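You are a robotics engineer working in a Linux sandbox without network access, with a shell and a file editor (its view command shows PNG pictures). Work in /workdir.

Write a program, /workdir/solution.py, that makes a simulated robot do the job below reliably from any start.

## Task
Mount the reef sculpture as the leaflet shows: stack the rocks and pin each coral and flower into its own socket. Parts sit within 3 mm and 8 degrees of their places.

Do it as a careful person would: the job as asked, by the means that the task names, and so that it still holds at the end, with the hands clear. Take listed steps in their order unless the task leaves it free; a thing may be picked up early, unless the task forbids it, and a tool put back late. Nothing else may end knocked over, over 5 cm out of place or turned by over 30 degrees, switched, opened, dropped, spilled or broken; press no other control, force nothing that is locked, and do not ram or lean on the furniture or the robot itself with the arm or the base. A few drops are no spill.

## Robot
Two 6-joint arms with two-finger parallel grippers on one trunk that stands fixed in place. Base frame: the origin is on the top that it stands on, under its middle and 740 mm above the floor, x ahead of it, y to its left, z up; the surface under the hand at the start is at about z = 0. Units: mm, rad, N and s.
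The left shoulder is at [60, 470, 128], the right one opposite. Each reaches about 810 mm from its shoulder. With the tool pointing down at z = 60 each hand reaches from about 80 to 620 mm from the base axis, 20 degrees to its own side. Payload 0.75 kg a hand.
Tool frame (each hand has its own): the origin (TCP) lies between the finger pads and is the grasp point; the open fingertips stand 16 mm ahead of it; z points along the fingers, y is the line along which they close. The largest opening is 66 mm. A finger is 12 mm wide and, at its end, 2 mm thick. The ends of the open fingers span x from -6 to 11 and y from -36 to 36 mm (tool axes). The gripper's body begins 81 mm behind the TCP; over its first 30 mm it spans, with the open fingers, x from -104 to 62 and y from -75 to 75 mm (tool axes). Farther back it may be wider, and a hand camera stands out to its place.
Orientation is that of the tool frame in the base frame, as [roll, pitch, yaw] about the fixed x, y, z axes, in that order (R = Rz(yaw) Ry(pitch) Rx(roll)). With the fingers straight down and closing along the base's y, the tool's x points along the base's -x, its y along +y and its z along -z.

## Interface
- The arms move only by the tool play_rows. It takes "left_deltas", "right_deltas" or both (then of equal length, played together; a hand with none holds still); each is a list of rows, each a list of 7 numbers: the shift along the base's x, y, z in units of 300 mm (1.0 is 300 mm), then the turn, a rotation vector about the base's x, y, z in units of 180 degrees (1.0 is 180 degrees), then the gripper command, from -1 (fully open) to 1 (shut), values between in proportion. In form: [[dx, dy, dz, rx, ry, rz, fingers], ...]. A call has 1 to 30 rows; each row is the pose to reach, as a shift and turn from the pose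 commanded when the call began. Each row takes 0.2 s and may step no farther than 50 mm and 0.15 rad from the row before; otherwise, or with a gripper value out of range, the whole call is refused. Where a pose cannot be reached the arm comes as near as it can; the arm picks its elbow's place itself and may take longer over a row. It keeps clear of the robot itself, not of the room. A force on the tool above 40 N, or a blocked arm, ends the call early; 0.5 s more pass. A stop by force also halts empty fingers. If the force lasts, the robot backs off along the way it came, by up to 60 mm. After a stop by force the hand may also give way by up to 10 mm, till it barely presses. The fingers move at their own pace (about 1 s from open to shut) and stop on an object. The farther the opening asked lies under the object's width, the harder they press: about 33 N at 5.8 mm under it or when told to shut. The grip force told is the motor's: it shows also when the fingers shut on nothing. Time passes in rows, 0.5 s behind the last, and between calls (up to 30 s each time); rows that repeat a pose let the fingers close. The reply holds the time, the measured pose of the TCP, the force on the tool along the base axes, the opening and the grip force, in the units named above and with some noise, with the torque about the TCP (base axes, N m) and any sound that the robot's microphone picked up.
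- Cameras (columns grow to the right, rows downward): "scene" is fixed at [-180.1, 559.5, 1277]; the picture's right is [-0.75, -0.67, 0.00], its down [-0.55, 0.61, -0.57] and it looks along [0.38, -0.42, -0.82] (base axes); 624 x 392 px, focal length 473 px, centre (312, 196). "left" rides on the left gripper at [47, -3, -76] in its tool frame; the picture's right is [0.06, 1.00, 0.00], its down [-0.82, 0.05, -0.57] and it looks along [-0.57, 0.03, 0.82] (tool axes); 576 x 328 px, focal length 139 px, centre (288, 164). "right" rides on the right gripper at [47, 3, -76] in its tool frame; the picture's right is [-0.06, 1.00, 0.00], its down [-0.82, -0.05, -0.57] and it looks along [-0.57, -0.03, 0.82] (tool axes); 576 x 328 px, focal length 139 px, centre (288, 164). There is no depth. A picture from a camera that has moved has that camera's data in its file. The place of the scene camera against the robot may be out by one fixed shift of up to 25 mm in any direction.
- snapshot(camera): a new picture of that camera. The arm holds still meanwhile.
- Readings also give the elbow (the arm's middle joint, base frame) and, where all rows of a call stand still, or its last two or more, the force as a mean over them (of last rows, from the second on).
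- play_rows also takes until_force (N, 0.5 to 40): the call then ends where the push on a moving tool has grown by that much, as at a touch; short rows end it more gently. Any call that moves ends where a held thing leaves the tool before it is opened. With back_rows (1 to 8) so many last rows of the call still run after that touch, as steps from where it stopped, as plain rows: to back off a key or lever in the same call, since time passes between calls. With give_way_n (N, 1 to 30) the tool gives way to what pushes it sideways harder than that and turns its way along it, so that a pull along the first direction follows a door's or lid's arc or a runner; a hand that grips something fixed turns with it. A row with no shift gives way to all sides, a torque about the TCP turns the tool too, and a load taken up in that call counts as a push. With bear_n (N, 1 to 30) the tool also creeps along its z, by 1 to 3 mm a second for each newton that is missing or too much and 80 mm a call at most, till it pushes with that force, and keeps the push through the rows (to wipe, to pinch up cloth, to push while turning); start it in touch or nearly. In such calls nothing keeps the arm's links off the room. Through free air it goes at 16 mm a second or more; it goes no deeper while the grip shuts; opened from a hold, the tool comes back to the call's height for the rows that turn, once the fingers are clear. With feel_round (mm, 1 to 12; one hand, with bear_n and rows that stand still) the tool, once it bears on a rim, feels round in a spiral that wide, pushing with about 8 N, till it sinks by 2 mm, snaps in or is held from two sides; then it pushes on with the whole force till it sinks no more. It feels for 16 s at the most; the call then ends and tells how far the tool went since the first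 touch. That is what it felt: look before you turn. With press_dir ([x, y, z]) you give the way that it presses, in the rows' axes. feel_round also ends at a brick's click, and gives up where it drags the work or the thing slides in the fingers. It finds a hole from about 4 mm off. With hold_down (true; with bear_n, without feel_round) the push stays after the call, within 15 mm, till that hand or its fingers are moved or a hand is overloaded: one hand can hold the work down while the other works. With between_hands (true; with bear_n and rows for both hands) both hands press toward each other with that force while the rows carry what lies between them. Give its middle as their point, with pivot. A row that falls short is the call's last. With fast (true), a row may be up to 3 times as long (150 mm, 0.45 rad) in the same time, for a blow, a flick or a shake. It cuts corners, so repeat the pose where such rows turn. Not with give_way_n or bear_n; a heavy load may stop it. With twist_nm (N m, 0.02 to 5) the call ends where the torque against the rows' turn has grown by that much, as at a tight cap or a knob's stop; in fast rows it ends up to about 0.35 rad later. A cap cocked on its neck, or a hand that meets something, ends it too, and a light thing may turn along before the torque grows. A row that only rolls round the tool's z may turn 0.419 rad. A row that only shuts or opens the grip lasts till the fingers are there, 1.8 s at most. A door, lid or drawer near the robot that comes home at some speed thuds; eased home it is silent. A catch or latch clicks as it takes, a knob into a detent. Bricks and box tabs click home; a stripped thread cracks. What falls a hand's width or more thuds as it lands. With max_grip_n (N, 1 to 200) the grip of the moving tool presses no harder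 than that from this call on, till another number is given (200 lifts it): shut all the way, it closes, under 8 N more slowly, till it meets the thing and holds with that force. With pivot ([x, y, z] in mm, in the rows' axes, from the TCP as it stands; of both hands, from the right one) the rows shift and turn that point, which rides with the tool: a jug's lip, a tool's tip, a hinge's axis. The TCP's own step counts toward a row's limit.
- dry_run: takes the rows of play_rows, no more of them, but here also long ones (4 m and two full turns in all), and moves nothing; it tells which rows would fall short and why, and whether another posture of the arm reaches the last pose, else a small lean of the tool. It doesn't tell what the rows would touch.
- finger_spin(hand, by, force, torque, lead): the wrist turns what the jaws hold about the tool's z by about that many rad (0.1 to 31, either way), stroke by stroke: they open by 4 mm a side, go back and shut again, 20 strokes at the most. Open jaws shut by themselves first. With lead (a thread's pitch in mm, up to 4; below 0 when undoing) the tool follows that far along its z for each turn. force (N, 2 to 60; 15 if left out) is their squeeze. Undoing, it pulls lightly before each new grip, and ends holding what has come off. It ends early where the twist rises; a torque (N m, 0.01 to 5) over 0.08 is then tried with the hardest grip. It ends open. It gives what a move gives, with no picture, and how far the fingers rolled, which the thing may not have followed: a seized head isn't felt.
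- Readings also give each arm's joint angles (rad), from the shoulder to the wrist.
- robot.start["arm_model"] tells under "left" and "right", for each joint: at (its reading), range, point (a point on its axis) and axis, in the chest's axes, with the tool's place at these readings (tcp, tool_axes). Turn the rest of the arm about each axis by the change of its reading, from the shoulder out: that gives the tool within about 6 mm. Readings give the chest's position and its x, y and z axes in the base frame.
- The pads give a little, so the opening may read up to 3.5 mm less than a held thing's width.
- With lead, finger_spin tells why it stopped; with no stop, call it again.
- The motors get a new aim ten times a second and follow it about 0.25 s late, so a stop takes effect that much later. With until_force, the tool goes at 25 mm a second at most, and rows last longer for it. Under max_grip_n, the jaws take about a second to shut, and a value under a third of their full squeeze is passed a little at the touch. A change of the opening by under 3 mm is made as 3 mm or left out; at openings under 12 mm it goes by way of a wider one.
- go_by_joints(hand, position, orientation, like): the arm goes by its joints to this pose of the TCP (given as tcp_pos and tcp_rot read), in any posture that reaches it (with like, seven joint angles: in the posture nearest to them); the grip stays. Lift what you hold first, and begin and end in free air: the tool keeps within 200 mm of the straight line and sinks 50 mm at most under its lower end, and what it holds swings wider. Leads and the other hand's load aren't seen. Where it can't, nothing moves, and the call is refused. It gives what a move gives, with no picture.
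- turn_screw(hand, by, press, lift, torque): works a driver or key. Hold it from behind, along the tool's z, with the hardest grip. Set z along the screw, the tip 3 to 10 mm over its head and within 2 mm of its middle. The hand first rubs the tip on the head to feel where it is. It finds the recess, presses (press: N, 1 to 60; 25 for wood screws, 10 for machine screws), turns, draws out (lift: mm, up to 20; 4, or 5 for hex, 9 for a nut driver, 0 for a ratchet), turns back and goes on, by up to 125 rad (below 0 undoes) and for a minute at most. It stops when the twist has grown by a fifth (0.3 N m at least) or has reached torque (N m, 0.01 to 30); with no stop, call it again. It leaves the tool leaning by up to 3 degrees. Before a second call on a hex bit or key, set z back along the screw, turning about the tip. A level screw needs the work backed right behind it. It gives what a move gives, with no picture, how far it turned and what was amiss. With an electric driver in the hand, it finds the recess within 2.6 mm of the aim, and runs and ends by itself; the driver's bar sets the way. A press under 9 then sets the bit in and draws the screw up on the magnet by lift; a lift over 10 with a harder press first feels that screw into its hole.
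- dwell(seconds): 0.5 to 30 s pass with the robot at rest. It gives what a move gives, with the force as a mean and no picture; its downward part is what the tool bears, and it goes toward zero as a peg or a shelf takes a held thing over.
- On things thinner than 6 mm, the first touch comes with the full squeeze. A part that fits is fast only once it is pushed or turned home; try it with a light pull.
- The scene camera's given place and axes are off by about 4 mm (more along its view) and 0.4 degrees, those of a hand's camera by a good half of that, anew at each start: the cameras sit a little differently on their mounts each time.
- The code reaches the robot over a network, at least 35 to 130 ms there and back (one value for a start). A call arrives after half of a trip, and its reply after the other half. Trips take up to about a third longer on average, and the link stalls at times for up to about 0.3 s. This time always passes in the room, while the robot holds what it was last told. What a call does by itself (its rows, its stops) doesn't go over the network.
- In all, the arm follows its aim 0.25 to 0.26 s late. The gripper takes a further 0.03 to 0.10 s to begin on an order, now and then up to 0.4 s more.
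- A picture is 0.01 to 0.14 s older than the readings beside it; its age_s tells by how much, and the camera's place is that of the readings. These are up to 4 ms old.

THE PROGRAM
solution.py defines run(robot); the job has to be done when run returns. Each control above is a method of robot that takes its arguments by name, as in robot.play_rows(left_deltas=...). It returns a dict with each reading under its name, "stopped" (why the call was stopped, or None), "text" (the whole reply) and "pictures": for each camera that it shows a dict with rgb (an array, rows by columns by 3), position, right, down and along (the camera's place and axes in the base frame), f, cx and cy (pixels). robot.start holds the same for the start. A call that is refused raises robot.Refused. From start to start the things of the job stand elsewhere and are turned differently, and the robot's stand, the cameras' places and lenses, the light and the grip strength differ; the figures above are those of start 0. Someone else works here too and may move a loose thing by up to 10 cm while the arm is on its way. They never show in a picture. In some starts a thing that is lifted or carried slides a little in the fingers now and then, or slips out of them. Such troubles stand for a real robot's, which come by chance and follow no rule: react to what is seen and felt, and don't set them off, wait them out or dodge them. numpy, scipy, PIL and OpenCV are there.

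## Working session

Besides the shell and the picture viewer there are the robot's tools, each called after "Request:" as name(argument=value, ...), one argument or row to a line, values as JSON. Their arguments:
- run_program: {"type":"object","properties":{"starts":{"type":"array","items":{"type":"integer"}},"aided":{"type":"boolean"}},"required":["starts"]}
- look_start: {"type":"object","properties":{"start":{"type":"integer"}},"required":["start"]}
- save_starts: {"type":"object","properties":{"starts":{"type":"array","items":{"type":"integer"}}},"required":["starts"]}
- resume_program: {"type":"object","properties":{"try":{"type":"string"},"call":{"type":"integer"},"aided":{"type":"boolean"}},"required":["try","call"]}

Start 0 reads:
time: 0.0
left_tcp_pos: [396.1, 471.2, 277.5]
left_tcp_rot: [-3.14, -0.019, -3.141]
left_ft_force: [-1.0, 0.0, -0.5]
left_wrist_torque: [-0.02, -0.06, 0.01]
left_gripper_width: 66.0
left_grip_force: 0.0
left_joint angles: [-0.003, -0.052, 0.0, 1.468, 0.002, 1.745, -0.005]
left_elbow: [104.1, 470.1, 431.0]
right_tcp_pos: [322.9, -338.6, 283.2]
right_tcp_rot: [-3.133, -0.014, -3.14]
right_ft_force: [0.8, -0.6, -0.3]
right_wrist_torque: [0.0, -0.02, -0.01]
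right_gripper_width: 66.0
right_grip_force: 0.1
right_joint angles: [0.464, -0.192, 0.0, 1.599, -0.002, 1.752, 0.461]
right_elbow: [61.0, -468.9, 434.0]
chest position: [-0.1, -0.0, 127.9]
chest axes: [[1.0, 0.0, 0.0], [0.0, 1.0, 0.0], [0.0, 0.0, 1.0]]
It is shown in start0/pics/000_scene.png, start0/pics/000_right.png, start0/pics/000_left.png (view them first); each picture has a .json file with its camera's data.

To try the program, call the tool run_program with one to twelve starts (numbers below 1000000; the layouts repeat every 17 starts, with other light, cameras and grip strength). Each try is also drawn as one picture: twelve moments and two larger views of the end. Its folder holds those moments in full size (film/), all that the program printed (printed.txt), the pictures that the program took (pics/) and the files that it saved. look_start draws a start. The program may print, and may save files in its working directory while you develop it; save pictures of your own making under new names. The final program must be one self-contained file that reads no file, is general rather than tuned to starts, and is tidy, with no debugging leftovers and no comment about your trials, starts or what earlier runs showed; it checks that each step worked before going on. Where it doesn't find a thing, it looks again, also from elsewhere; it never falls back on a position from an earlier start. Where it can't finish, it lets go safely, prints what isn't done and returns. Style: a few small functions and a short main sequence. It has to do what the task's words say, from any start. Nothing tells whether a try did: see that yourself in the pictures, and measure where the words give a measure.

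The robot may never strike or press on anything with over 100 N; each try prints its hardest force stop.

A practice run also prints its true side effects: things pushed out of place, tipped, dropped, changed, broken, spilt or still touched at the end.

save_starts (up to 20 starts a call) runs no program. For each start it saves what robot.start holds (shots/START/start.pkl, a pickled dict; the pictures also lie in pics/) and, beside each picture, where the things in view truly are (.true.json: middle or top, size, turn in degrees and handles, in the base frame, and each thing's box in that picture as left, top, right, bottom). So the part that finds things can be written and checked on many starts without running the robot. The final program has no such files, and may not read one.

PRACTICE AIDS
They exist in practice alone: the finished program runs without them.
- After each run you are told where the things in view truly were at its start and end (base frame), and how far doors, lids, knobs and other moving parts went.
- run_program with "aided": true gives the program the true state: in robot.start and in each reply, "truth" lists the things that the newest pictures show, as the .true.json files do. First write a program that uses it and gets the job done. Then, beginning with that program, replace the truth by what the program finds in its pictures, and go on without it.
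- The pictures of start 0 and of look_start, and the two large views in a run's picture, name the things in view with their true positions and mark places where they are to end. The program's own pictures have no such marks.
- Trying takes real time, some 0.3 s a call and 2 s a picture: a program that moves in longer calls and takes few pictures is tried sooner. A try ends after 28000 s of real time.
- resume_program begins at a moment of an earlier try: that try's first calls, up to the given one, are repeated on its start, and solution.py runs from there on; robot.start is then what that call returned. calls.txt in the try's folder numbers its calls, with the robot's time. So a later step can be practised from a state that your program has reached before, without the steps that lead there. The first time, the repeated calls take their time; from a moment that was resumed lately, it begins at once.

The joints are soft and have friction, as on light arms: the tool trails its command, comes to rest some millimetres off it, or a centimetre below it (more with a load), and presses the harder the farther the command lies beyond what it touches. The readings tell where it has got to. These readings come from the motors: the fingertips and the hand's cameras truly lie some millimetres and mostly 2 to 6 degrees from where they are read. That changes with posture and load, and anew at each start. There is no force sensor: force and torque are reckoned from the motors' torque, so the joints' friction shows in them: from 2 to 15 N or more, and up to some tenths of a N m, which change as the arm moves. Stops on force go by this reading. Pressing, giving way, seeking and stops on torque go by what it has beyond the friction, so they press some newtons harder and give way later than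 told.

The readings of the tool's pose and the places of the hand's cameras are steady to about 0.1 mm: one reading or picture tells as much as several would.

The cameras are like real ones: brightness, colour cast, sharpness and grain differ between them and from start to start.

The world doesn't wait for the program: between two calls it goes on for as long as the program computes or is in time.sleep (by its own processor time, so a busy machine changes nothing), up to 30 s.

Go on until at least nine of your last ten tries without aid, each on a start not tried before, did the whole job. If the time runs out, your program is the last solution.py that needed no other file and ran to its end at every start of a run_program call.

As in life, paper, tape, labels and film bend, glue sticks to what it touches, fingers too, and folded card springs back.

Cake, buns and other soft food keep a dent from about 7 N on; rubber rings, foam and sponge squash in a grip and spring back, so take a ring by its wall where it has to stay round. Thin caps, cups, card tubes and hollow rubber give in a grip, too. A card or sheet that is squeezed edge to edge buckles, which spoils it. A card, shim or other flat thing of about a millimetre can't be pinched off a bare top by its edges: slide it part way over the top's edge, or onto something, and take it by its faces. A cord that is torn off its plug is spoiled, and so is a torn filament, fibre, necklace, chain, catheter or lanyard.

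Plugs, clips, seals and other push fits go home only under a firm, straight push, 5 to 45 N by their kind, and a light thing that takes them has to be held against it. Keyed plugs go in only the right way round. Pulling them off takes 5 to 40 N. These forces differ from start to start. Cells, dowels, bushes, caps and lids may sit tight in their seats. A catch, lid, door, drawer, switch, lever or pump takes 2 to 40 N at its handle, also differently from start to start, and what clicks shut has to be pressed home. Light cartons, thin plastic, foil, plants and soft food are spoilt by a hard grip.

```bash
cd /workdir; ls -laR . | head -50; for f in start0/pics/*.json; do echo $f; cat $f; echo; done; nproc; free -g; python3 -c "import cv2, scipy, numpy; print(cv2.__version__, scipy.__version__, numpy.__version__)"; python3 --version; pip list 2>/dev/null
```

```text
.:
total 16
drwxr-xr-x  4 agent agent 4096 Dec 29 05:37 .
drwxr-xr-x 22 root  root  4096 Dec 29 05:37 ..
drwxr-xr-x  2 agent agent 4096 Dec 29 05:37 pics
drwxr-xr-x  3 agent agent 4096 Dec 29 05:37 start0

./pics:
total 8
drwxr-xr-x 2 agent agent 4096 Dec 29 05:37 .
drwxr-xr-x 4 agent agent 4096 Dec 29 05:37 ..

./start0:
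total 12
drwxr-xr-x 3 agent agent 4096 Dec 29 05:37 .
drwxr-xr-x 4 agent agent 4096 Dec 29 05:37 ..
drwxr-xr-x 2 agent agent 4096 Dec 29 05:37 pics

./start0/pics:
total 1012
drwxr-xr-x 2 agent agent   4096 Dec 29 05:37 .
drwxr-xr-x 3 agent agent   4096 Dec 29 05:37 ..
-rw-r--r-- 1 agent agent    192 Jan  1  1970 000_left.json
-rw-r--r-- 1 agent agent 263144 Jan  1  1970 000_left.png
-rw-r--r-- 1 agent agent    197 Jan  1  1970 000_right.json
-rw-r--r-- 1 agent agent 315042 Jan  1  1970 000_right.png
-rw-r--r-- 1 agent agent    197 Jan  1  1970 000_scene.json
-rw-r--r-- 1 agent agent 432494 Jan  1  1970 000_scene.png
start0/pics/000_left.json
{"position": [350.8, 468.4, 353.6], "right": [-0.06, 0.9982, 0.0004], "down": [0.8276, 0.0495, 0.559], "along": [0.5581, 0.0339, -0.8291], "f": 138.7, "cx": 288.0, "cy": 164.0, "age_s": 0.083}
start0/pics/000_right.json
{"position": [277.8, -335.7, 358.8], "right": [0.0572, 0.9983, -0.0091], "down": [0.8248, -0.0422, 0.5638], "along": [0.5624, -0.0397, -0.8258], "f": 138.7, "cx": 288.0, "cy": 164.0, "age_s": 0.08}
start0/pics/000_scene.json
{"position": [-180.1, 559.5, 1277.0], "right": [-0.7451, -0.667, 0.0], "down": [-0.5491, 0.6134, -0.5676], "along": [0.3786, -0.4229, -0.8233], "f": 472.7, "cx": 312.0, "cy": 196.0, "age_s": 0.099}
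2
               total        used        free      shared  buff/cache   available
Mem:               3           0           3           0           0           3
Swap:              0           0           0
4.12.0 1.16.1 2.3.5
Python 3.13.15
```

View /workdir/start0/pics/000_scene.png

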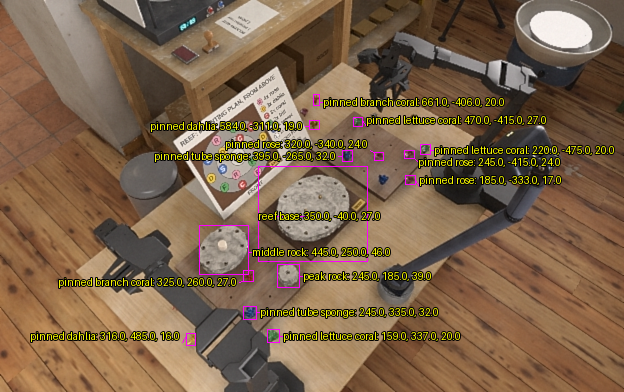

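View /workdir/start0/pics/000_right.png

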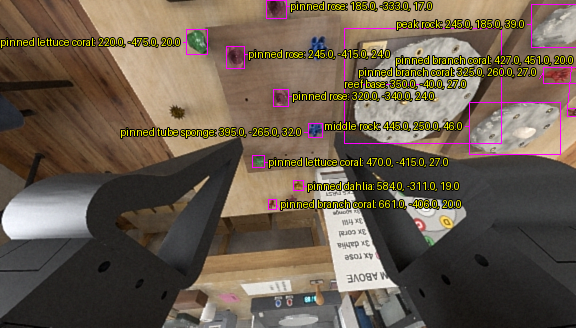

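View /workdir/start0/pics/000_left.png

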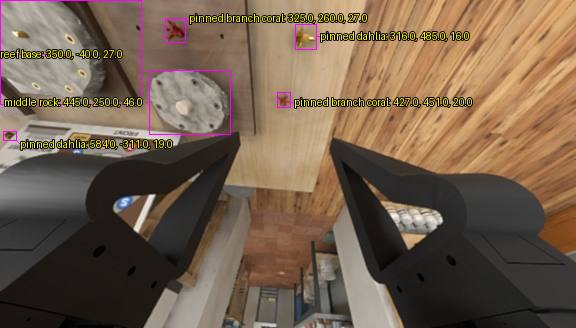

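Request:
save_starts(
  starts=[0,1,2,3,4,5,6,7,8,9,10,11,12,13,14,15,16],
)

```text
shots/0: start.pkl, pics/000_scene.true.json, pics/000_right.true.json, pics/000_left.true.json
shots/1: start.pkl, pics/000_scene.true.json, pics/000_right.true.json, pics/000_left.true.json
shots/2: start.pkl, pics/000_scene.true.json, pics/000_right.true.json, pics/000_left.true.json
shots/3: start.pkl, pics/000_scene.true.json, pics/000_right.true.json, pics/000_left.true.json
shots/4: start.pkl, pics/000_scene.true.json, pics/000_right.true.json, pics/000_left.true.json
shots/5: start.pkl, pics/000_scene.true.json, pics/000_right.true.json, pics/000_left.true.json
shots/6: start.pkl, pics/000_scene.true.json, pics/000_right.true.json, pics/000_left.true.json
shots/7: start.pkl, pics/000_scene.true.json, pics/000_right.true.json, pics/000_left.true.json
shots/8: start.pkl, pics/000_scene.true.json, pics/000_right.true.json, pics/000_left.true.json
shots/9: start.pkl, pics/000_scene.true.json, pics/000_right.true.json, pics/000_left.true.json
shots/10: start.pkl, pics/000_scene.true.json, pics/000_right.true.json, pics/000_left.true.json
shots/11: start.pkl, pics/000_scene.true.json, pics/000_right.true.json, pics/000_left.true.json
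shots/12: start.pkl, pics/000_scene.true.json, pics/000_right.true.json, pics/000_left.true.json
shots/13: start.pkl, pics/000_scene.true.json, pics/000_right.true.json, pics/000_left.true.json
shots/14: start.pkl, pics/000_scene.true.json, pics/000_right.true.json, pics/000_left.true.json
shots/15: start.pkl, pics/000_scene.true.json, pics/000_right.true.json, pics/000_left.true.json
shots/16: start.pkl, pics/000_scene.true.json, pics/000_right.true.json, pics/000_left.true.json
```

```bash
cd /workdir; ls -la shots/0 shots/0/pics; cat shots/0/pics/000_scene.true.json; echo; python3 -c "
import pickle
d=pickle.load(open('shots/0/start.pkl','rb'))
for k,v in d.items():
    if k=='pictures':
        for c,p in v.items(): print(c,{a:(b if a!='rgb' else b.shape) for a,b in p.items()})
    else: print(k,repr(v))
"
```

```text
shots/0:
total 1844
drwxr-xr-x  3 agent agent    4096 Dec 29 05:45 .
drwxr-xr-x 19 agent agent    4096 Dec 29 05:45 ..
drwxr-xr-x  2 agent agent    4096 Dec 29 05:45 pics
-rw-r--r--  1 agent agent 1872055 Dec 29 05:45 start.pkl

shots/0/pics:
total 1000
drwxr-xr-x 2 agent agent   4096 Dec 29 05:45 .
drwxr-xr-x 3 agent agent   4096 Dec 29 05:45 ..
-rw-r--r-- 1 agent agent    192 Jan  1  1970 000_left.json
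-rw-r--r-- 1 agent agent 259161 Jan  1  1970 000_left.png
-rw-r--r-- 1 agent agent   2458 Jan  1  1970 000_left.true.json
-rw-r--r-- 1 agent agent    197 Jan  1  1970 000_right.json
-rw-r--r-- 1 agent agent 306721 Jan  1  1970 000_right.png
-rw-r--r-- 1 agent agent   2660 Jan  1  1970 000_right.true.json
-rw-r--r-- 1 agent agent    197 Jan  1  1970 000_scene.json
-rw-r--r-- 1 agent agent 418090 Jan  1  1970 000_scene.png
-rw-r--r-- 1 agent agent   2731 Jan  1  1970 000_scene.true.json
{"time_s": 0.0, "things": [{"name": "reef base", "centre": [350.0, -40.0, 27.0], "size": [272.0, 226.0, 54.0], "yaw": -90.0, "tilt": 0, "foot_top_z": [0.0, 54.0], "box": [258, 166, 367, 261]}, {"name": "middle rock", "centre": [445.0, 250.0, 46.0], "size": [156.0, 124.0, 51.0], "yaw": -84.0, "tilt": 0, "foot_top_z": [20.0, 71.0], "box": [199, 225, 248, 274]}, {"name": "peak rock", "centre": [245.0, 185.0, 39.0], "size": [54.0, 54.0, 37.0], "yaw": -90.0, "tilt": 0, "foot_top_z": [20.0, 57.0], "box": [277, 264, 299, 287]}, {"name": "pinned rose", "centre": [245.0, -415.0, 24.0], "size": [34.0, 34.0, 34.0], "yaw": -121.0, "tilt": 0, "foot_top_z": [7.0, 41.0], "box": [404, 150, 414, 158]}, {"name": "pinned tube sponge", "centre": [245.0, 335.0, 32.0], "size": [34.0, 34.0, 50.0], "yaw": 51.0, "tilt": 0, "foot_top_z": [7.0, 57.0], "box": [243, 306, 256, 319]}, {"name": "pinned dahlia", "centre": [584.0, -311.0, 19.0], "size": [34.0, 34.0, 38.0], "yaw": 13.0, "tilt": 0, "foot_top_z": [0.0, 38.0], "box": [309, 120, 319, 129]}, {"name": "pinned branch coral", "centre": [325.0, 260.0, 27.0], "size": [34.0, 34.0, 41.0], "yaw": -43.0, "tilt": 0, "foot_top_z": [7.0, 48.0], "box": [243, 270, 253, 281]}, {"name": "pinned lettuce coral", "centre": [470.0, -415.0, 27.0], "size": [34.0, 34.0, 39.0], "yaw": -58.0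, "tilt": 0, "foot_top_z": [7.0, 46.0], "box": [353, 117, 362, 126]}, {"name": "pinned rose", "centre": [320.0, -340.0, 24.0], "size": [34.0, 34.0, 34.0], "yaw": -27.0, "tilt": 0, "foot_top_z": [7.0, 41.0], "box": [374, 152, 383, 160]}, {"name": "pinned tube sponge", "centre": [395.0, -265.0, 32.0], "size": [34.0, 34.0, 50.0], "yaw": 67.0, "tilt": 0, "foot_top_z": [7.0, 57.0], "box": [342, 150, 352, 161]}, {"name": "pinned dahlia", "centre": [316.0, 485.0, 16.0], "size": [34.0, 34.0, 38.0], "yaw": 0.0, "tilt": 90, "foot_top_z": [-4.0, 37.0], "box": [186, 333, 195, 345]}, {"name": "pinned lettuce coral", "centre": [159.0, 337.0, 20.0], "size": [34.0, 34.0, 39.0], "yaw": 156.0, "tilt": 0, "foot_top_z": [0.0, 39.0], "box": [267, 329, 279, 342]}, {"name": "pinned branch coral", "centre": [661.0, -406.0, 20.0], "size": [34.0, 34.0, 41.0], "yaw": 110.0, "tilt": 0, "foot_top_z": [0.0, 41.0], "box": [313, 94, 319, 105]}, {"name": "pinned lettuce coral", "centre": [220.0, -475.0, 20.0], "size": [34.0, 34.0, 39.0], "yaw": 76.0, "tilt": 0, "foot_top_z": [0.0, 39.0], "box": [420, 144, 430, 154]}, {"name": "pinned rose", "centre": [185.0, -333.0, 17.0], "size": [34.0, 34.0, 34.0], "yaw": 77.0, "tilt": 0, "foot_top_z": [0.0, 34.0], "box": [405, 175, 415, 184]}, {"name": "pinned branch coral", "centre": [427.0, 451.0, 20.0], "size": [34.0, 34.0, 41.0], "yaw": -103.0, "tilt": 180, "foot_top_z": [0.0, 41.0]}]}
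stopped None
text 'time: 0.0\nleft_tcp_pos: [396.1, 471.2, 277.5]\nleft_tcp_rot: [-3.14, -0.019, -3.141]\nleft_ft_force: [-1.0, 0.0, -0.5]\nleft_wrist_torque: [-0.02, -0.06, 0.01]\nleft_gripper_width: 66.0\nleft_grip_force: 0.0\nleft_joint angles: [-0.003, -0.052, 0.0, 1.468, 0.002, 1.745, -0.005]\nleft_elbow: [104.1, 470.1, 431.0]\nright_tcp_pos: [322.9, -338.6, 283.2]\nright_tcp_rot: [-3.133, -0.014, -3.14]\nright_ft_force: [0.8, -0.6, -0.3]\nright_wrist_torque: [0.0, -0.02, -0.01]\nright_gripper_width: 66.0\nright_grip_force: 0.1\nright_joint angles: [0.464, -0.192, 0.0, 1.599, -0.002, 1.752, 0.461]\nright_elbow: [61.0, -468.9, 434.0]\nchest position: [-0.1, -0.0, 127.9]\nchest axes: [[1.0, 0.0, 0.0], [0.0, 1.0, 0.0], [0.0, 0.0, 1.0]]'
time 0.0
left_tcp_pos [396.1, 471.2, 277.5]
left_tcp_rot [-3.14, -0.019, -3.141]
left_ft_force [-1.0, 0.0, -0.5]
left_wrist_torque [-0.02, -0.06, 0.01]
left_gripper_width 66.0
left_grip_force 0.0
left_joint angles [-0.003, -0.052, 0.0, 1.468, 0.002, 1.745, -0.005]
left_elbow [104.1, 470.1, 431.0]
right_tcp_pos [322.9, -338.6, 283.2]
right_tcp_rot [-3.133, -0.014, -3.14]
right_ft_force [0.8, -0.6, -0.3]
right_wrist_torque [0.0, -0.02, -0.01]
right_gripper_width 66.0
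right_grip_force 0.1
right_joint angles [0.464, -0.192, 0.0, 1.599, -0.002, 1.752, 0.461]
right_elbow [61.0, -468.9, 434.0]
chest position [-0.1, -0.0, 127.9]
chest axes [[1.0, 0.0, 0.0], [0.0, 1.0, 0.0], [0.0, 0.0, 1.0]]
scene {'position': array([-180.1,  559.5, 1277. ]), 'right': array([-0.7451, -0.667 ,  0.    ]), 'down': array([-0.5491,  0.6134, -0.5676]), 'along': array([ 0.3786, -0.4229, -0.8233]), 'f': 472.7, 'cx': 312.0, 'cy': 196.0, 'age_s': 0.099, 'rgb': (392, 624, 3)}
right {'position': array([ 277.8, -335.7,  358.8]), 'right': array([ 0.0572,  0.9983, -0.0091]), 'down': array([ 0.8248, -0.0422,  0.5638]), 'along': array([ 0.5624, -0.0397, -0.8258]), 'f': 138.7, 'cx': 288.0, 'cy': 164.0, 'age_s': 0.08, 'rgb': (328, 576, 3)}
left {'position': array([350.8, 468.4, 353.6]), 'right': array([-6.000e-02,  9.982e-01,  4.000e-04]), 'down': array([0.8276, 0.0495, 0.559 ]), 'along': array([ 0.5581,  0.0339, -0.8291]), 'f': 138.7, 'cx': 288.0, 'cy': 164.0, 'age_s': 0.083, 'rgb': (328, 576, 3)}
arm_model {'left': {'at': [-0.00419, -0.05271, 0.0, 1.46852, 0.0014, 1.74603, -0.00489], 'range': [[-3.05433, 3.05433], [-1.81514, 1.22173], [0.0, 0.0], [0.03491, 3.10669], [-3.05433, 3.05433], [-1.8326, 2.19911], [-3.05433, 3.05433]], 'point': [[60.0, 470.0, -48.0], [60.0, 470.0, 0.0], [60.0, 470.0, 0.0], [103.6, 470.2, 302.8], [301.2, 471.0, 333.6], [400.0, 471.4, 349.1], [397.9, 471.3, 244.4]], 'axis': [[0.0, 0.0, -1.0], [-0.0043, 1.0, 0.0], [0.0, 0.0, 0.0], [-0.0043, 1.0, 0.0], [-0.988, -0.0042, -0.1544], [-0.004, 1.0, -0.0014], [0.0202, 0.0015, 0.9998]], 'slides': [False, False, False, False, False, False, False], 'tcp': [396.1, 471.2, 149.4], 'tool_axes': [[-0.9998, 0.0, 0.0194], [0.0, 1.0, -0.0015], [-0.0194, -0.0015, -0.9998]]}, 'right': {'at': [0.46408, -0.19199, 0.0, 1.59855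, -0.00122, 1.75249, 0.46094], 'range': [[-3.05433, 3.05433], [-1.81514, 1.22173], [0.0, 0.0], [0.03491, 3.10669], [-3.05433, 3.05433], [-1.8326, 2.19911], [-3.05433, 3.05433]], 'point': [[60.0, -470.0, -48.0], [60.0, -470.0, 0.0], [60.0, -470.0, 0.0], [61.1, -469.5, 305.9], [237.5, -381.1, 338.6], [325.7, -337.0, 354.9], [324.2, -337.9, 250.2]], 'axis': [[0.0, 0.0, 1.0], [-0.4477, 0.8942, 0.0], [0.0, 0.0, 0.0], [-0.4477, 0.8942, 0.0], [0.8822, 0.4417, 0.1635], [-0.4475, 0.8943, -0.0012], [-0.0151, -0.0089, -0.9998]], 'slides': [False, False, False, False, False, False, False], 'tcp': [322.8, -338.7, 155.2], 'tool_axes': [[-0.9999, -0.0021, 0.0143], [-0.0023, 1.0, -0.0088], [-0.0143, -0.0089, -0.9999]]}}
```

```bash
cd /workdir; mkdir -p v; python3 -c "
from PIL import Image
im=Image.open('shots/0/pics/000_scene.png'); im.crop((140,50,480,370)).resize((1360,1280),Image.LANCZOS).save('v/a.png')
im=Image.open('shots/0/pics/000_right.png'); im.resize((1728,984),Image.LANCZOS).save('v/b.png')
im=Image.open('shots/0/pics/000_left.png'); im.resize((1728,984),Image.LANCZOS).save('v/c.png')
"
```

```text
(no output)
```

View /workdir/v/a.png

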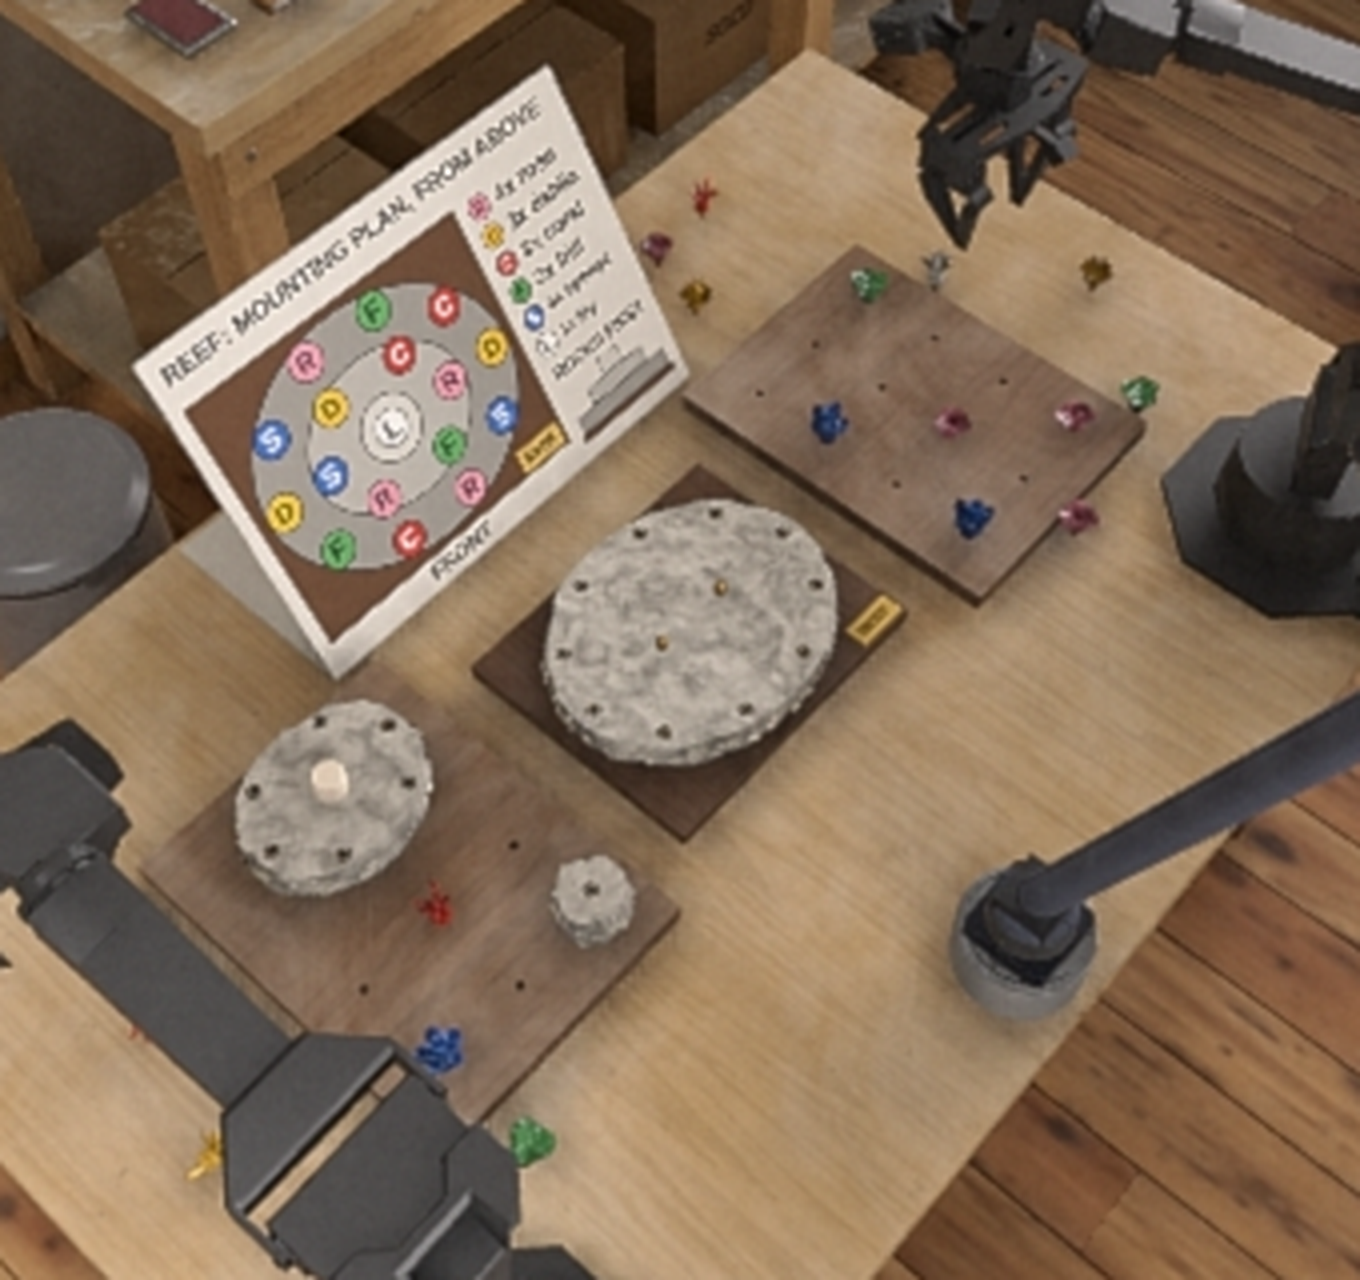

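View /workdir/v/b.png

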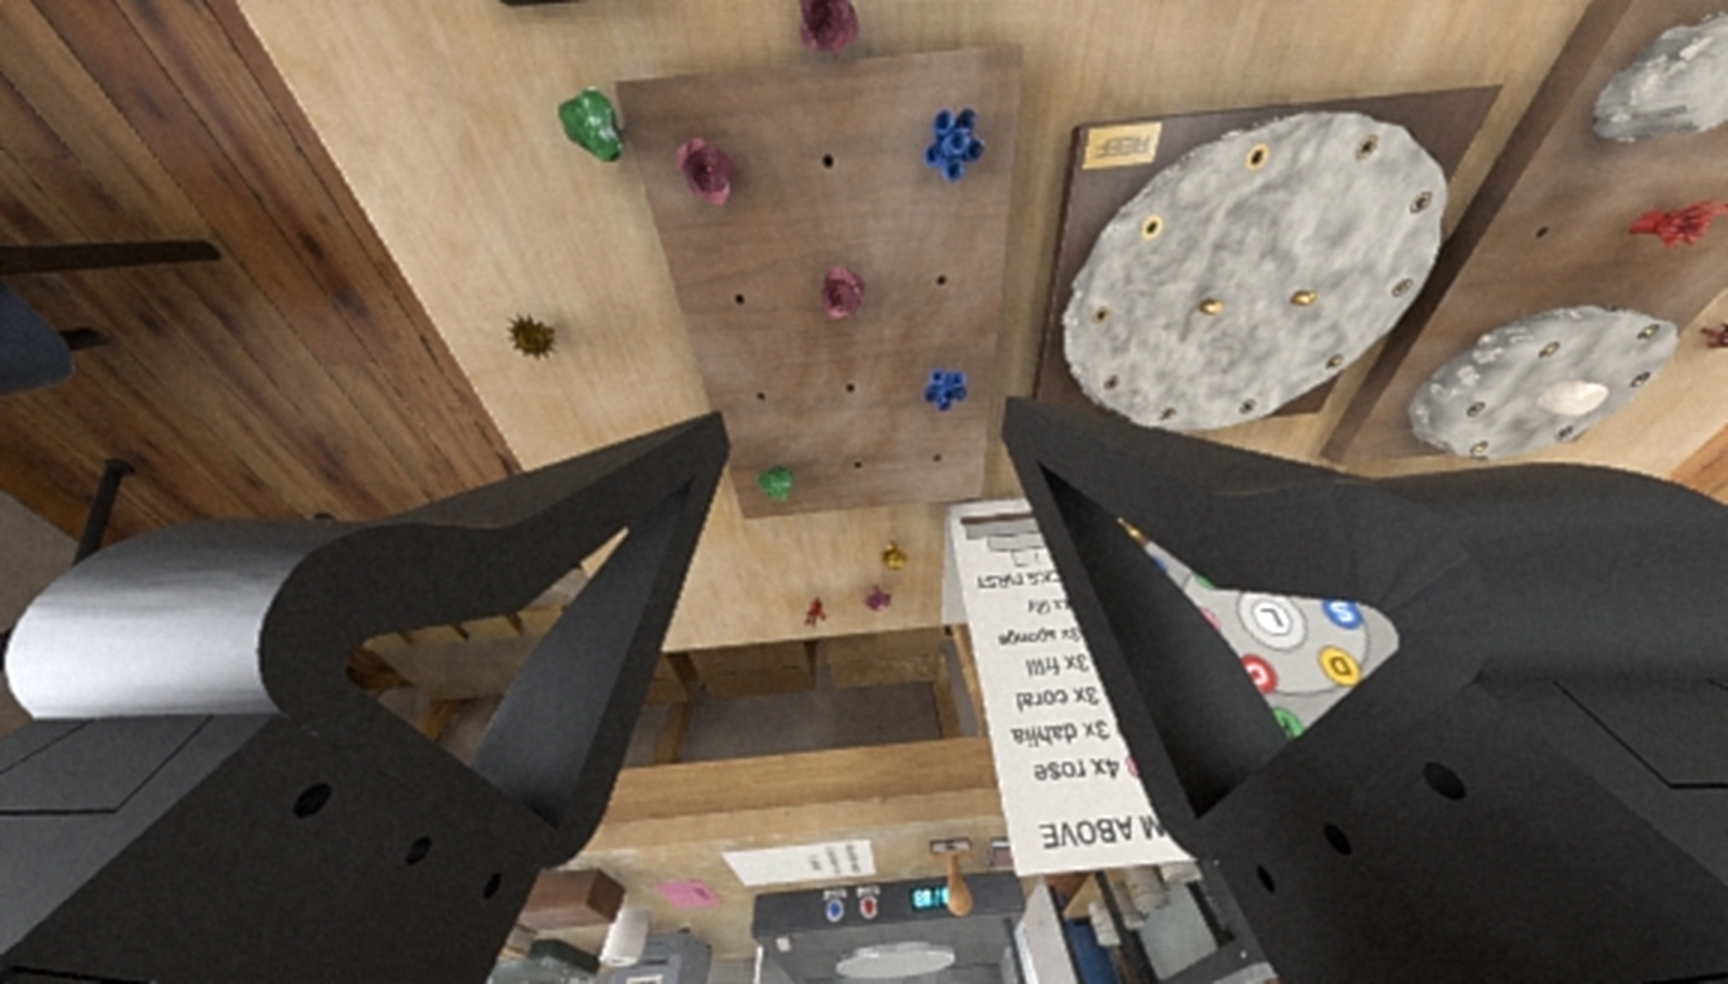

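View /workdir/v/c.png

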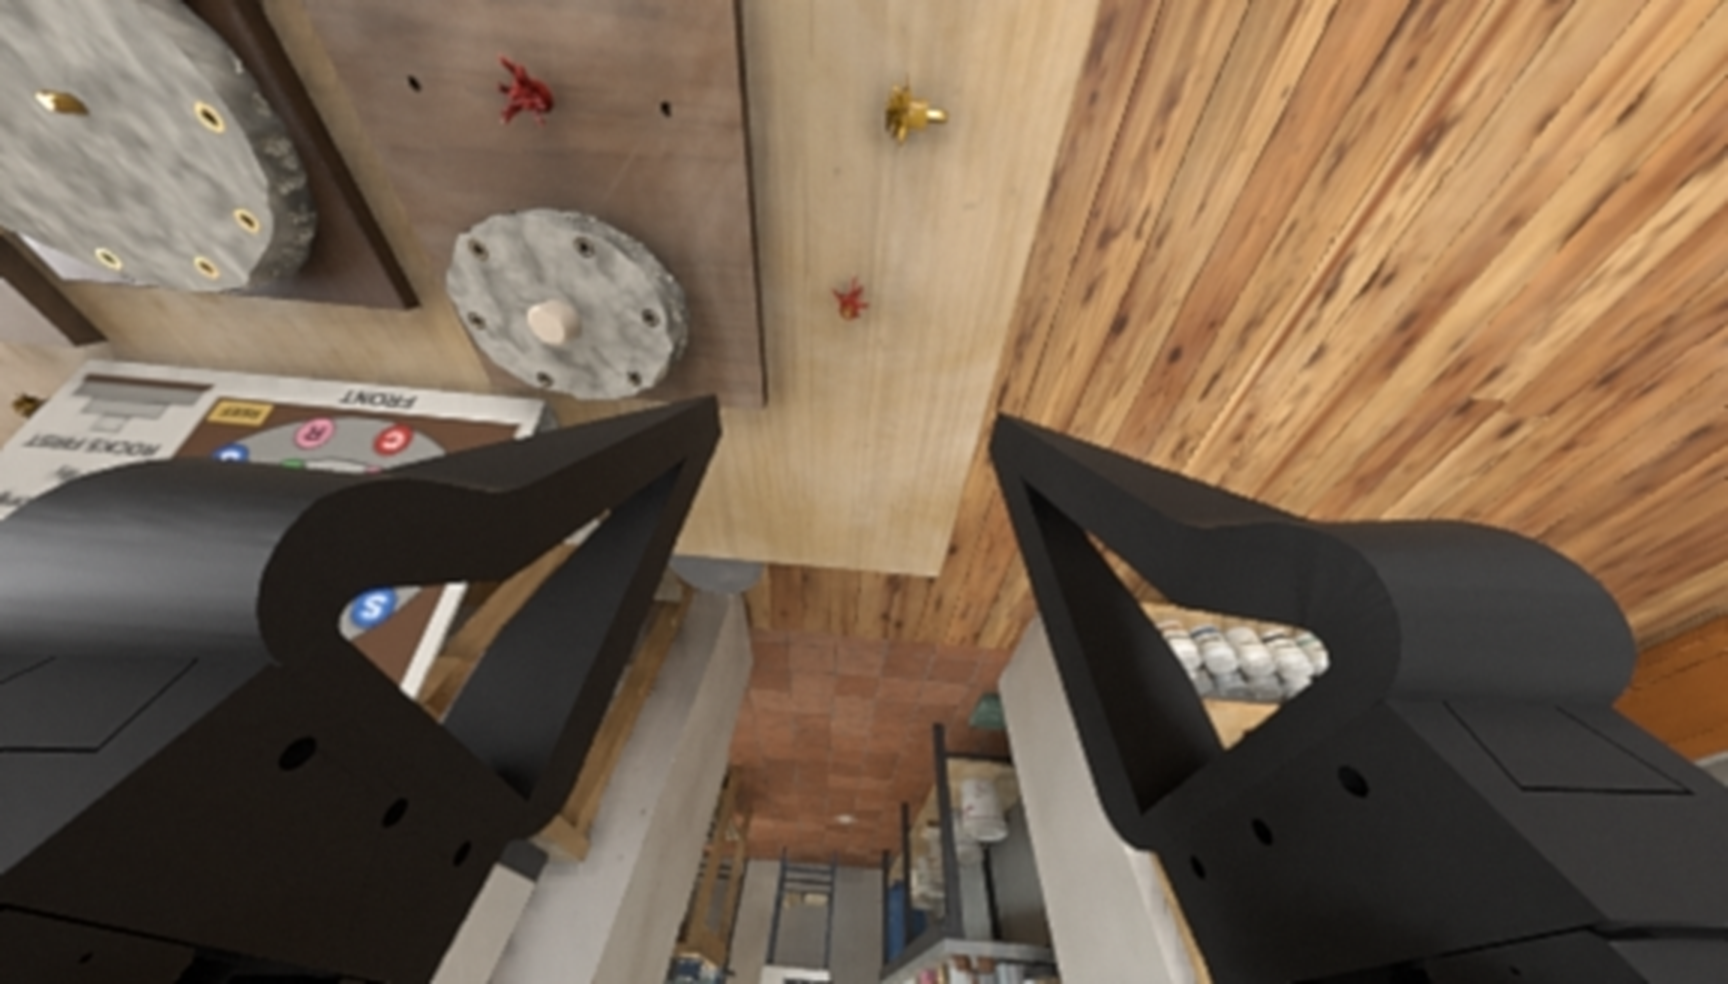

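```bash
cd /workdir; python3 -c "
from PIL import Image
for k,rng in enumerate([range(1,7),range(7,13),range(13,17)]):
    W=Image.new('RGB',(624*3,392*3*3//2)) 
    W=Image.new('RGB',(936*2,588*3))
    for i,s in enumerate(rng):
        im=Image.open(f'shots/{s}/pics/000_scene.png').resize((936,588),Image.LANCZOS)
        W.paste(im,(936*(i%2),588*(i//2)))
    W.save(f'v/m{k}.png')
"
python3 -c "
import json
for s in range(17):
    T={}
    for c in ['scene','left','right']:
        for t in json.load(open(f'shots/{s}/pics/000_{c}.true.json'))['things']:
            T[(t['name'],tuple(t['centre']))]=t
    print('== start',s,len(T))
    for k,t in sorted(T.items()):
        print('  ',t['name'][:22].ljust(22),t['centre'],t['size'],t['yaw'],t['tilt'],t['foot_top_z'], {a:b for a,b in t.items() if a not in ('name','centre','size','yaw','tilt','foot_top_z','box')} or '')
" > v/truth.txt; head -130 v/truth.txt
```

```text
== start 0 16
   middle rock            [445.0, 250.0, 46.0] [156.0, 124.0, 51.0] -84.0 0 [20.0, 71.0] 
   peak rock              [245.0, 185.0, 39.0] [54.0, 54.0, 37.0] -90.0 0 [20.0, 57.0] 
   pinned branch coral    [325.0, 260.0, 27.0] [34.0, 34.0, 41.0] -43.0 0 [7.0, 48.0] 
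   pinned branch coral    [427.0, 451.0, 20.0] [34.0, 34.0, 41.0] -103.0 180 [0.0, 41.0] 
   pinned branch coral    [661.0, -406.0, 20.0] [34.0, 34.0, 41.0] 110.0 0 [0.0, 41.0] 
   pinned dahlia          [316.0, 485.0, 16.0] [34.0, 34.0, 38.0] 0.0 90 [-4.0, 37.0] 
   pinned dahlia          [584.0, -311.0, 19.0] [34.0, 34.0, 38.0] 13.0 0 [0.0, 38.0] 
   pinned lettuce coral   [159.0, 337.0, 20.0] [34.0, 34.0, 39.0] 156.0 0 [0.0, 39.0] 
   pinned lettuce coral   [220.0, -475.0, 20.0] [34.0, 34.0, 39.0] 76.0 0 [0.0, 39.0] 
   pinned lettuce coral   [470.0, -415.0, 27.0] [34.0, 34.0, 39.0] -58.0 0 [7.0, 46.0] 
   pinned rose            [185.0, -333.0, 17.0] [34.0, 34.0, 34.0] 77.0 0 [0.0, 34.0] 
   pinned rose            [245.0, -415.0, 24.0] [34.0, 34.0, 34.0] -121.0 0 [7.0, 41.0] 
   pinned rose            [320.0, -340.0, 24.0] [34.0, 34.0, 34.0] -27.0 0 [7.0, 41.0] 
   pinned tube sponge     [245.0, 335.0, 32.0] [34.0, 34.0, 50.0] 51.0 0 [7.0, 57.0] 
   pinned tube sponge     [395.0, -265.0, 32.0] [34.0, 34.0, 50.0] 67.0 0 [7.0, 57.0] 
   reef base              [350.0, -40.0, 27.0] [272.0, 226.0, 54.0] -90.0 0 [0.0, 54.0] 
== start 1 16
   middle rock            [445.0, 250.0, 46.0] [156.0, 124.0, 51.0] -84.0 0 [20.0, 71.0] 
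   peak rock              [245.0, 185.0, 39.0] [54.0, 54.0, 37.0] -90.0 0 [20.0, 57.0] 
   pinned branch coral    [316.0, -509.0, 20.0] [34.0, 34.0, 41.0] -176.0 0 [0.0, 41.0] 
   pinned branch coral    [673.0, 212.0, 20.0] [34.0, 34.0, 41.0] 112.0 0 [0.0, 41.0] 
   pinned dahlia          [415.0, 390.0, 19.0] [34.0, 34.0, 38.0] -166.0 0 [0.0, 38.0] 
   pinned dahlia          [470.0, -340.0, 26.0] [34.0, 34.0, 38.0] -105.0 0 [7.0, 45.0] 
   pinned dahlia          [488.0, -549.0, 19.0] [34.0, 34.0, 38.0] -77.0 0 [0.0, 38.0] 
   pinned lettuce coral   [122.0, -350.0, 20.0] [34.0, 34.0, 39.0] 167.0 0 [0.0, 39.0] 
   pinned lettuce coral   [245.0, 260.0, 27.0] [34.0, 34.0, 39.0] 98.0 0 [7.0, 46.0] 
   pinned lettuce coral   [248.0, -473.0, 20.0] [34.0, 34.0, 39.0] -75.0 0 [0.0, 39.0] 
   pinned rose            [245.0, -415.0, 24.0] [34.0, 34.0, 34.0] -121.0 0 [7.0, 41.0] 
   pinned rose            [245.0, -340.0, 24.0] [34.0, 34.0, 34.0] -168.0 0 [7.0, 41.0] 
   pinned rose            [320.0, -340.0, 24.0] [34.0, 34.0, 34.0] -27.0 0 [7.0, 41.0] 
   pinned tube sponge     [245.0, -265.0, 32.0] [34.0, 34.0, 50.0] 145.0 0 [7.0, 57.0] 
   pinned tube sponge     [609.0, -448.0, 25.0] [34.0, 34.0, 50.0] 142.0 0 [0.0, 50.0] 
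   reef base              [350.0, -40.0, 27.0] [272.0, 226.0, 54.0] -90.0 0 [0.0, 54.0] 
== start 2 16
   middle rock            [445.0, 250.0, 46.0] [156.0, 124.0, 51.0] -84.0 0 [20.0, 71.0] 
   peak rock              [245.0, 185.0, 39.0] [54.0, 54.0, 37.0] -90.0 0 [20.0, 57.0] 
   pinned branch coral    [305.0, 472.0, 20.0] [34.0, 34.0, 41.0] -121.0 0 [0.0, 41.0] 
   pinned branch coral    [328.0, -515.0, 20.0] [34.0, 34.0, 41.0] 94.0 0 [0.0, 41.0] 
   pinned branch coral    [398.0, 400.0, 10.0] [34.0, 34.0, 41.0] 171.0 66 [-19.0, 40.0] 
   pinned dahlia          [215.0, 436.0, 19.0] [34.0, 34.0, 38.0] 109.0 0 [0.0, 38.0] 
   pinned dahlia          [395.0, -340.0, 26.0] [34.0, 34.0, 38.0] 114.0 0 [7.0, 45.0] 
   pinned lettuce coral   [201.0, -512.0, 20.0] [34.0, 34.0, 39.0] 136.0 0 [0.0, 39.0] 
   pinned lettuce coral   [245.0, 260.0, 27.0] [34.0, 34.0, 39.0] 98.0 0 [7.0, 46.0] 
   pinned lettuce coral   [470.0, -415.0, 27.0] [34.0, 34.0, 39.0] -58.0 0 [7.0, 46.0] 
   pinned rose            [264.0, -552.0, 17.0] [34.0, 34.0, 34.0] 178.0 0 [0.0, 34.0] 
   pinned rose            [440.0, -548.0, 17.0] [34.0, 34.0, 34.0] -142.0 0 [0.0, 34.0] 
   pinned rose            [536.0, -542.0, 17.0] [34.0, 34.0, 34.0] -75.0 0 [0.0, 34.0] 
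   pinned tube sponge     [157.0, 372.0, 25.0] [34.0, 34.0, 50.0] -156.0 0 [0.0, 50.0] 
   pinned tube sponge     [585.0, -369.0, 25.0] [34.0, 34.0, 50.0] 126.0 0 [0.0, 50.0] 
   reef base              [350.0, -40.0, 27.0] [272.0, 226.0, 54.0] -90.0 0 [0.0, 54.0] 
== start 3 16
   middle rock            [445.0, 350.0, 46.0] [156.0, 124.0, 51.0] -84.0 0 [20.0, 71.0] 
   peak rock              [245.0, 285.0, 39.0] [54.0, 54.0, 37.0] -90.0 0 [20.0, 57.0] 
   pinned branch coral    [302.0, 587.0, 20.0] [34.0, 34.0, 41.0] -41.0 0 [0.0, 41.0] 
   pinned branch coral    [372.0, 493.0, 20.0] [34.0, 34.0, 41.0] -8.0 0 [0.0, 41.0] 
   pinned branch coral    [478.0, -443.0, 20.0] [34.0, 34.0, 41.0] 107.0 0 [0.0, 41.0] 
   pinned dahlia          [325.0, 285.0, 26.0] [34.0, 34.0, 38.0] 4.0 0 [7.0, 45.0] 
   pinned dahlia          [395.0, -240.0, 26.0] [34.0, 34.0, 38.0] 114.0 0 [7.0, 45.0] 
   pinned lettuce coral   [245.0, 360.0, 27.0] [34.0, 34.0, 39.0] 98.0 0 [7.0, 46.0] 
   pinned lettuce coral   [320.0, -315.0, 27.0] [34.0, 34.0, 39.0] 20.0 0 [7.0, 46.0] 
   pinned lettuce coral   [490.0, -373.0, 20.0] [34.0, 34.0, 39.0] -129.0 0 [0.0, 39.0] 
   pinned rose            [70.0, -265.0, 17.0] [34.0, 34.0, 34.0] 145.0 0 [0.0, 34.0] 
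   pinned rose            [189.0, -247.0, 17.0] [34.0, 34.0, 34.0] -55.0 0 [0.0, 34.0] 
   pinned rose            [529.0, -194.0, 17.0] [34.0, 34.0, 34.0] 97.0 0 [0.0, 34.0] 
   pinned tube sponge     [245.0, 435.0, 32.0] [34.0, 34.0, 50.0] 51.0 0 [7.0, 57.0] 
   pinned tube sponge     [395.0, -165.0, 32.0] [34.0, 34.0, 50.0] 67.0 0 [7.0, 57.0] 
   reef base              [350.0, 60.0, 27.0] [272.0, 226.0, 54.0] -90.0 0 [0.0, 54.0] 
== start 4 16
   middle rock            [445.0, 350.0, 46.0] [156.0, 124.0, 51.0] -84.0 0 [20.0, 71.0] 
   peak rock              [245.0, 285.0, 39.0] [54.0, 54.0, 37.0] -90.0 0 [20.0, 57.0] 
   pinned branch coral    [485.0, 506.0, 20.0] [34.0, 34.0, 41.0] -7.0 0 [0.0, 41.0] 
   pinned branch coral    [502.0, 181.0, 20.0] [34.0, 34.0, 41.0] 143.0 0 [0.0, 41.0] 
   pinned branch coral    [504.0, -77.0, 20.0] [34.0, 34.0, 41.0] -89.0 0 [0.0, 41.0] 
   pinned dahlia          [297.0, 546.0, 19.0] [34.0, 34.0, 38.0] 63.0 0 [0.0, 38.0] 
   pinned dahlia          [406.0, -453.0, 19.0] [34.0, 34.0, 38.0] -152.0 0 [0.0, 38.0] 
   pinned lettuce coral   [245.0, 360.0, 27.0] [34.0, 34.0, 39.0] 98.0 0 [7.0, 46.0] 
   pinned lettuce coral   [320.0, -315.0, 27.0] [34.0, 34.0, 39.0] 20.0 0 [7.0, 46.0] 
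   pinned lettuce coral   [641.0, -427.0, 20.0] [34.0, 34.0, 39.0] -154.0 0 [0.0, 39.0] 
   pinned rose            [91.0, -340.0, 17.0] [34.0, 34.0, 34.0] 165.0 0 [0.0, 34.0] 
   pinned rose            [98.0, -277.0, 17.0] [34.0, 34.0, 34.0] -136.0 0 [0.0, 34.0] 
   pinned rose            [245.0, -315.0, 24.0] [34.0, 34.0, 34.0] -121.0 0 [7.0, 41.0] 
   pinned tube sponge     [161.0, 382.0, 25.0] [34.0, 34.0, 50.0] 33.0 0 [0.0, 50.0] 
   pinned tube sponge     [395.0, -165.0, 32.0] [34.0, 34.0, 50.0] 67.0 0 [7.0, 57.0] 
   reef base              [350.0, 60.0, 27.0] [272.0, 226.0, 54.0] -90.0 0 [0.0, 54.0] 
== start 5 16
   middle rock            [445.0, 350.0, 46.0] [156.0, 124.0, 51.0] -84.0 0 [20.0, 71.0] 
   peak rock              [245.0, 285.0, 39.0] [54.0, 54.0, 37.0] -90.0 0 [20.0, 57.0] 
   pinned branch coral    [187.0, 524.0, 20.0] [34.0, 34.0, 41.0] -138.0 0 [0.0, 41.0] 
   pinned branch coral    [350.0, 545.0, 20.0] [34.0, 34.0, 41.0] 177.0 0 [0.0, 41.0] 
   pinned branch coral    [356.0, -419.0, 20.0] [34.0, 34.0, 41.0] 170.0 0 [0.0, 41.0] 
   pinned dahlia          [325.0, 285.0, 26.0] [34.0, 34.0, 38.0] 4.0 0 [7.0, 45.0] 
   pinned dahlia          [438.0, -432.0, 19.0] [34.0, 34.0, 38.0] -156.0 0 [0.0, 38.0] 
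   pinned lettuce coral   [245.0, 360.0, 27.0] [34.0, 34.0, 39.0] 98.0 0 [7.0, 46.0] 
   pinned lettuce coral   [470.0, -315.0, 27.0] [34.0, 34.0, 39.0] -58.0 0 [7.0, 46.0] 
   pinned lettuce coral   [615.0, -233.0, 20.0] [34.0, 34.0, 39.0] 125.0 0 [0.0, 39.0] 
   pinned rose            [101.0, -308.0, 17.0] [34.0, 34.0, 34.0] -141.0 0 [0.0, 34.0] 
   pinned rose            [208.0, -409.0, 17.0] [34.0, 34.0, 34.0] -102.0 0 [0.0, 34.0] 
   pinned rose            [320.0, -240.0, 24.0] [34.0, 34.0, 34.0] -27.0 0 [7.0, 41.0] 
   pinned tube sponge     [245.0, 435.0, 32.0] [34.0, 34.0, 50.0] 51.0 0 [7.0, 57.0] 
   pinned tube sponge     [633.0, -347.0, 25.0] [34.0, 34.0, 50.0] 4.0 0 [0.0, 50.0] 
   reef base              [350.0, 60.0, 27.0] [272.0, 226.0, 54.0] -90.0 0 [0.0, 54.0] 
== start 6 16
   middle rock            [445.0, 250.0, 46.0] [156.0, 124.0, 51.0] -84.0 0 [20.0, 71.0] 
   peak rock              [245.0, 185.0, 39.0] [54.0, 54.0, 37.0] -90.0 0 [20.0, 57.0] 
   pinned branch coral    [279.0, 476.0, 20.0] [34.0, 34.0, 41.0] -49.0 0 [0.0, 41.0] 
   pinned branch coral    [364.0, 528.0, 20.0] [34.0, 34.0, 41.0] -94.0 0 [0.0, 41.0] 
   pinned branch coral    [390.0, -532.0, 20.0] [34.0, 34.0, 41.0] -19.0 0 [0.0, 41.0] 
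   pinned dahlia          [320.0, -340.0, 26.0] [34.0, 34.0, 38.0] 127.0 0 [7.0, 45.0] 
   pinned dahlia          [325.0, 185.0, 26.0] [34.0, 34.0, 38.0] 4.0 0 [7.0, 45.0] 
   pinned lettuce coral   [245.0, 260.0, 27.0] [34.0, 34.0, 39.0] 98.0 0 [7.0, 46.0] 
   pinned lettuce coral   [462.0, -525.0, 20.0] [34.0, 34.0, 39.0] -110.0 0 [0.0, 39.0] 
   pinned lettuce coral   [470.0, -415.0, 27.0] [34.0, 34.0, 39.0] -58.0 0 [7.0, 46.0] 
   pinned rose            [197.0, -512.0, 17.0] [34.0, 34.0, 34.0] 51.0 0 [0.0, 34.0] 
   pinned rose            [245.0, -340.0, 24.0] [34.0, 34.0, 34.0] -168.0 0 [7.0, 41.0] 
   pinned rose            [601.0, -435.0, 17.0] [34.0, 34.0, 34.0] -107.0 0 [0.0, 34.0] 
   pinned tube sponge     [171.0, 334.0, 25.0] [34.0, 34.0, 50.0] -23.0 0 [0.0, 50.0] 
   pinned tube sponge     [322.0, -544.0, 25.0] [34.0, 34.0, 50.0] 75.0 0 [0.0, 50.0] 
   reef base              [350.0, -40.0, 27.0] [272.0, 226.0, 54.0] -90.0 0 [0.0, 54.0] 
== start 7 16
   middle rock            [445.0, 250.0, 46.0] [156.0, 124.0, 51.0] -84.0 0 [20.0, 71.0] 
   peak rock              [245.0, 185.0, 39.0] [54.0, 54.0, 37.0] -90.0 0 [20.0, 57.0] 
   pinned branch coral    [280.0, 460.0, 10.0] [34.0, 34.0, 41.0] 39.0 66 [-20.0, 40.0] 
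   pinned branch coral    [325.0, 260.0, 27.0] [34.0, 34.0, 41.0] -43.0 0 [7.0, 48.0] 
   pinned branch coral    [395.0, -415.0, 27.0] [34.0, 34.0, 41.0] 161.0 0 [7.0, 48.0] 
   pinned dahlia          [309.0, 444.0, 19.0] [34.0, 34.0, 38.0] 9.0 180 [0.0, 38.0] 
   pinned dahlia          [395.0, -340.0, 26.0] [34.0, 34.0, 38.0] 114.0 0 [7.0, 45.0] 
   pinned lettuce coral   [245.0, 260.0, 27.0] [34.0, 34.0, 39.0] 98.0 0 [7.0, 46.0] 
   pinned lettuce coral   [319.0, -540.0, 20.0] [34.0, 34.0, 39.0] 111.0 0 [0.0, 39.0] 
   pinned lettuce coral   [470.0, -415.0, 27.0] [34.0, 34.0, 39.0] -58.0 0 [7.0, 46.0] 
```

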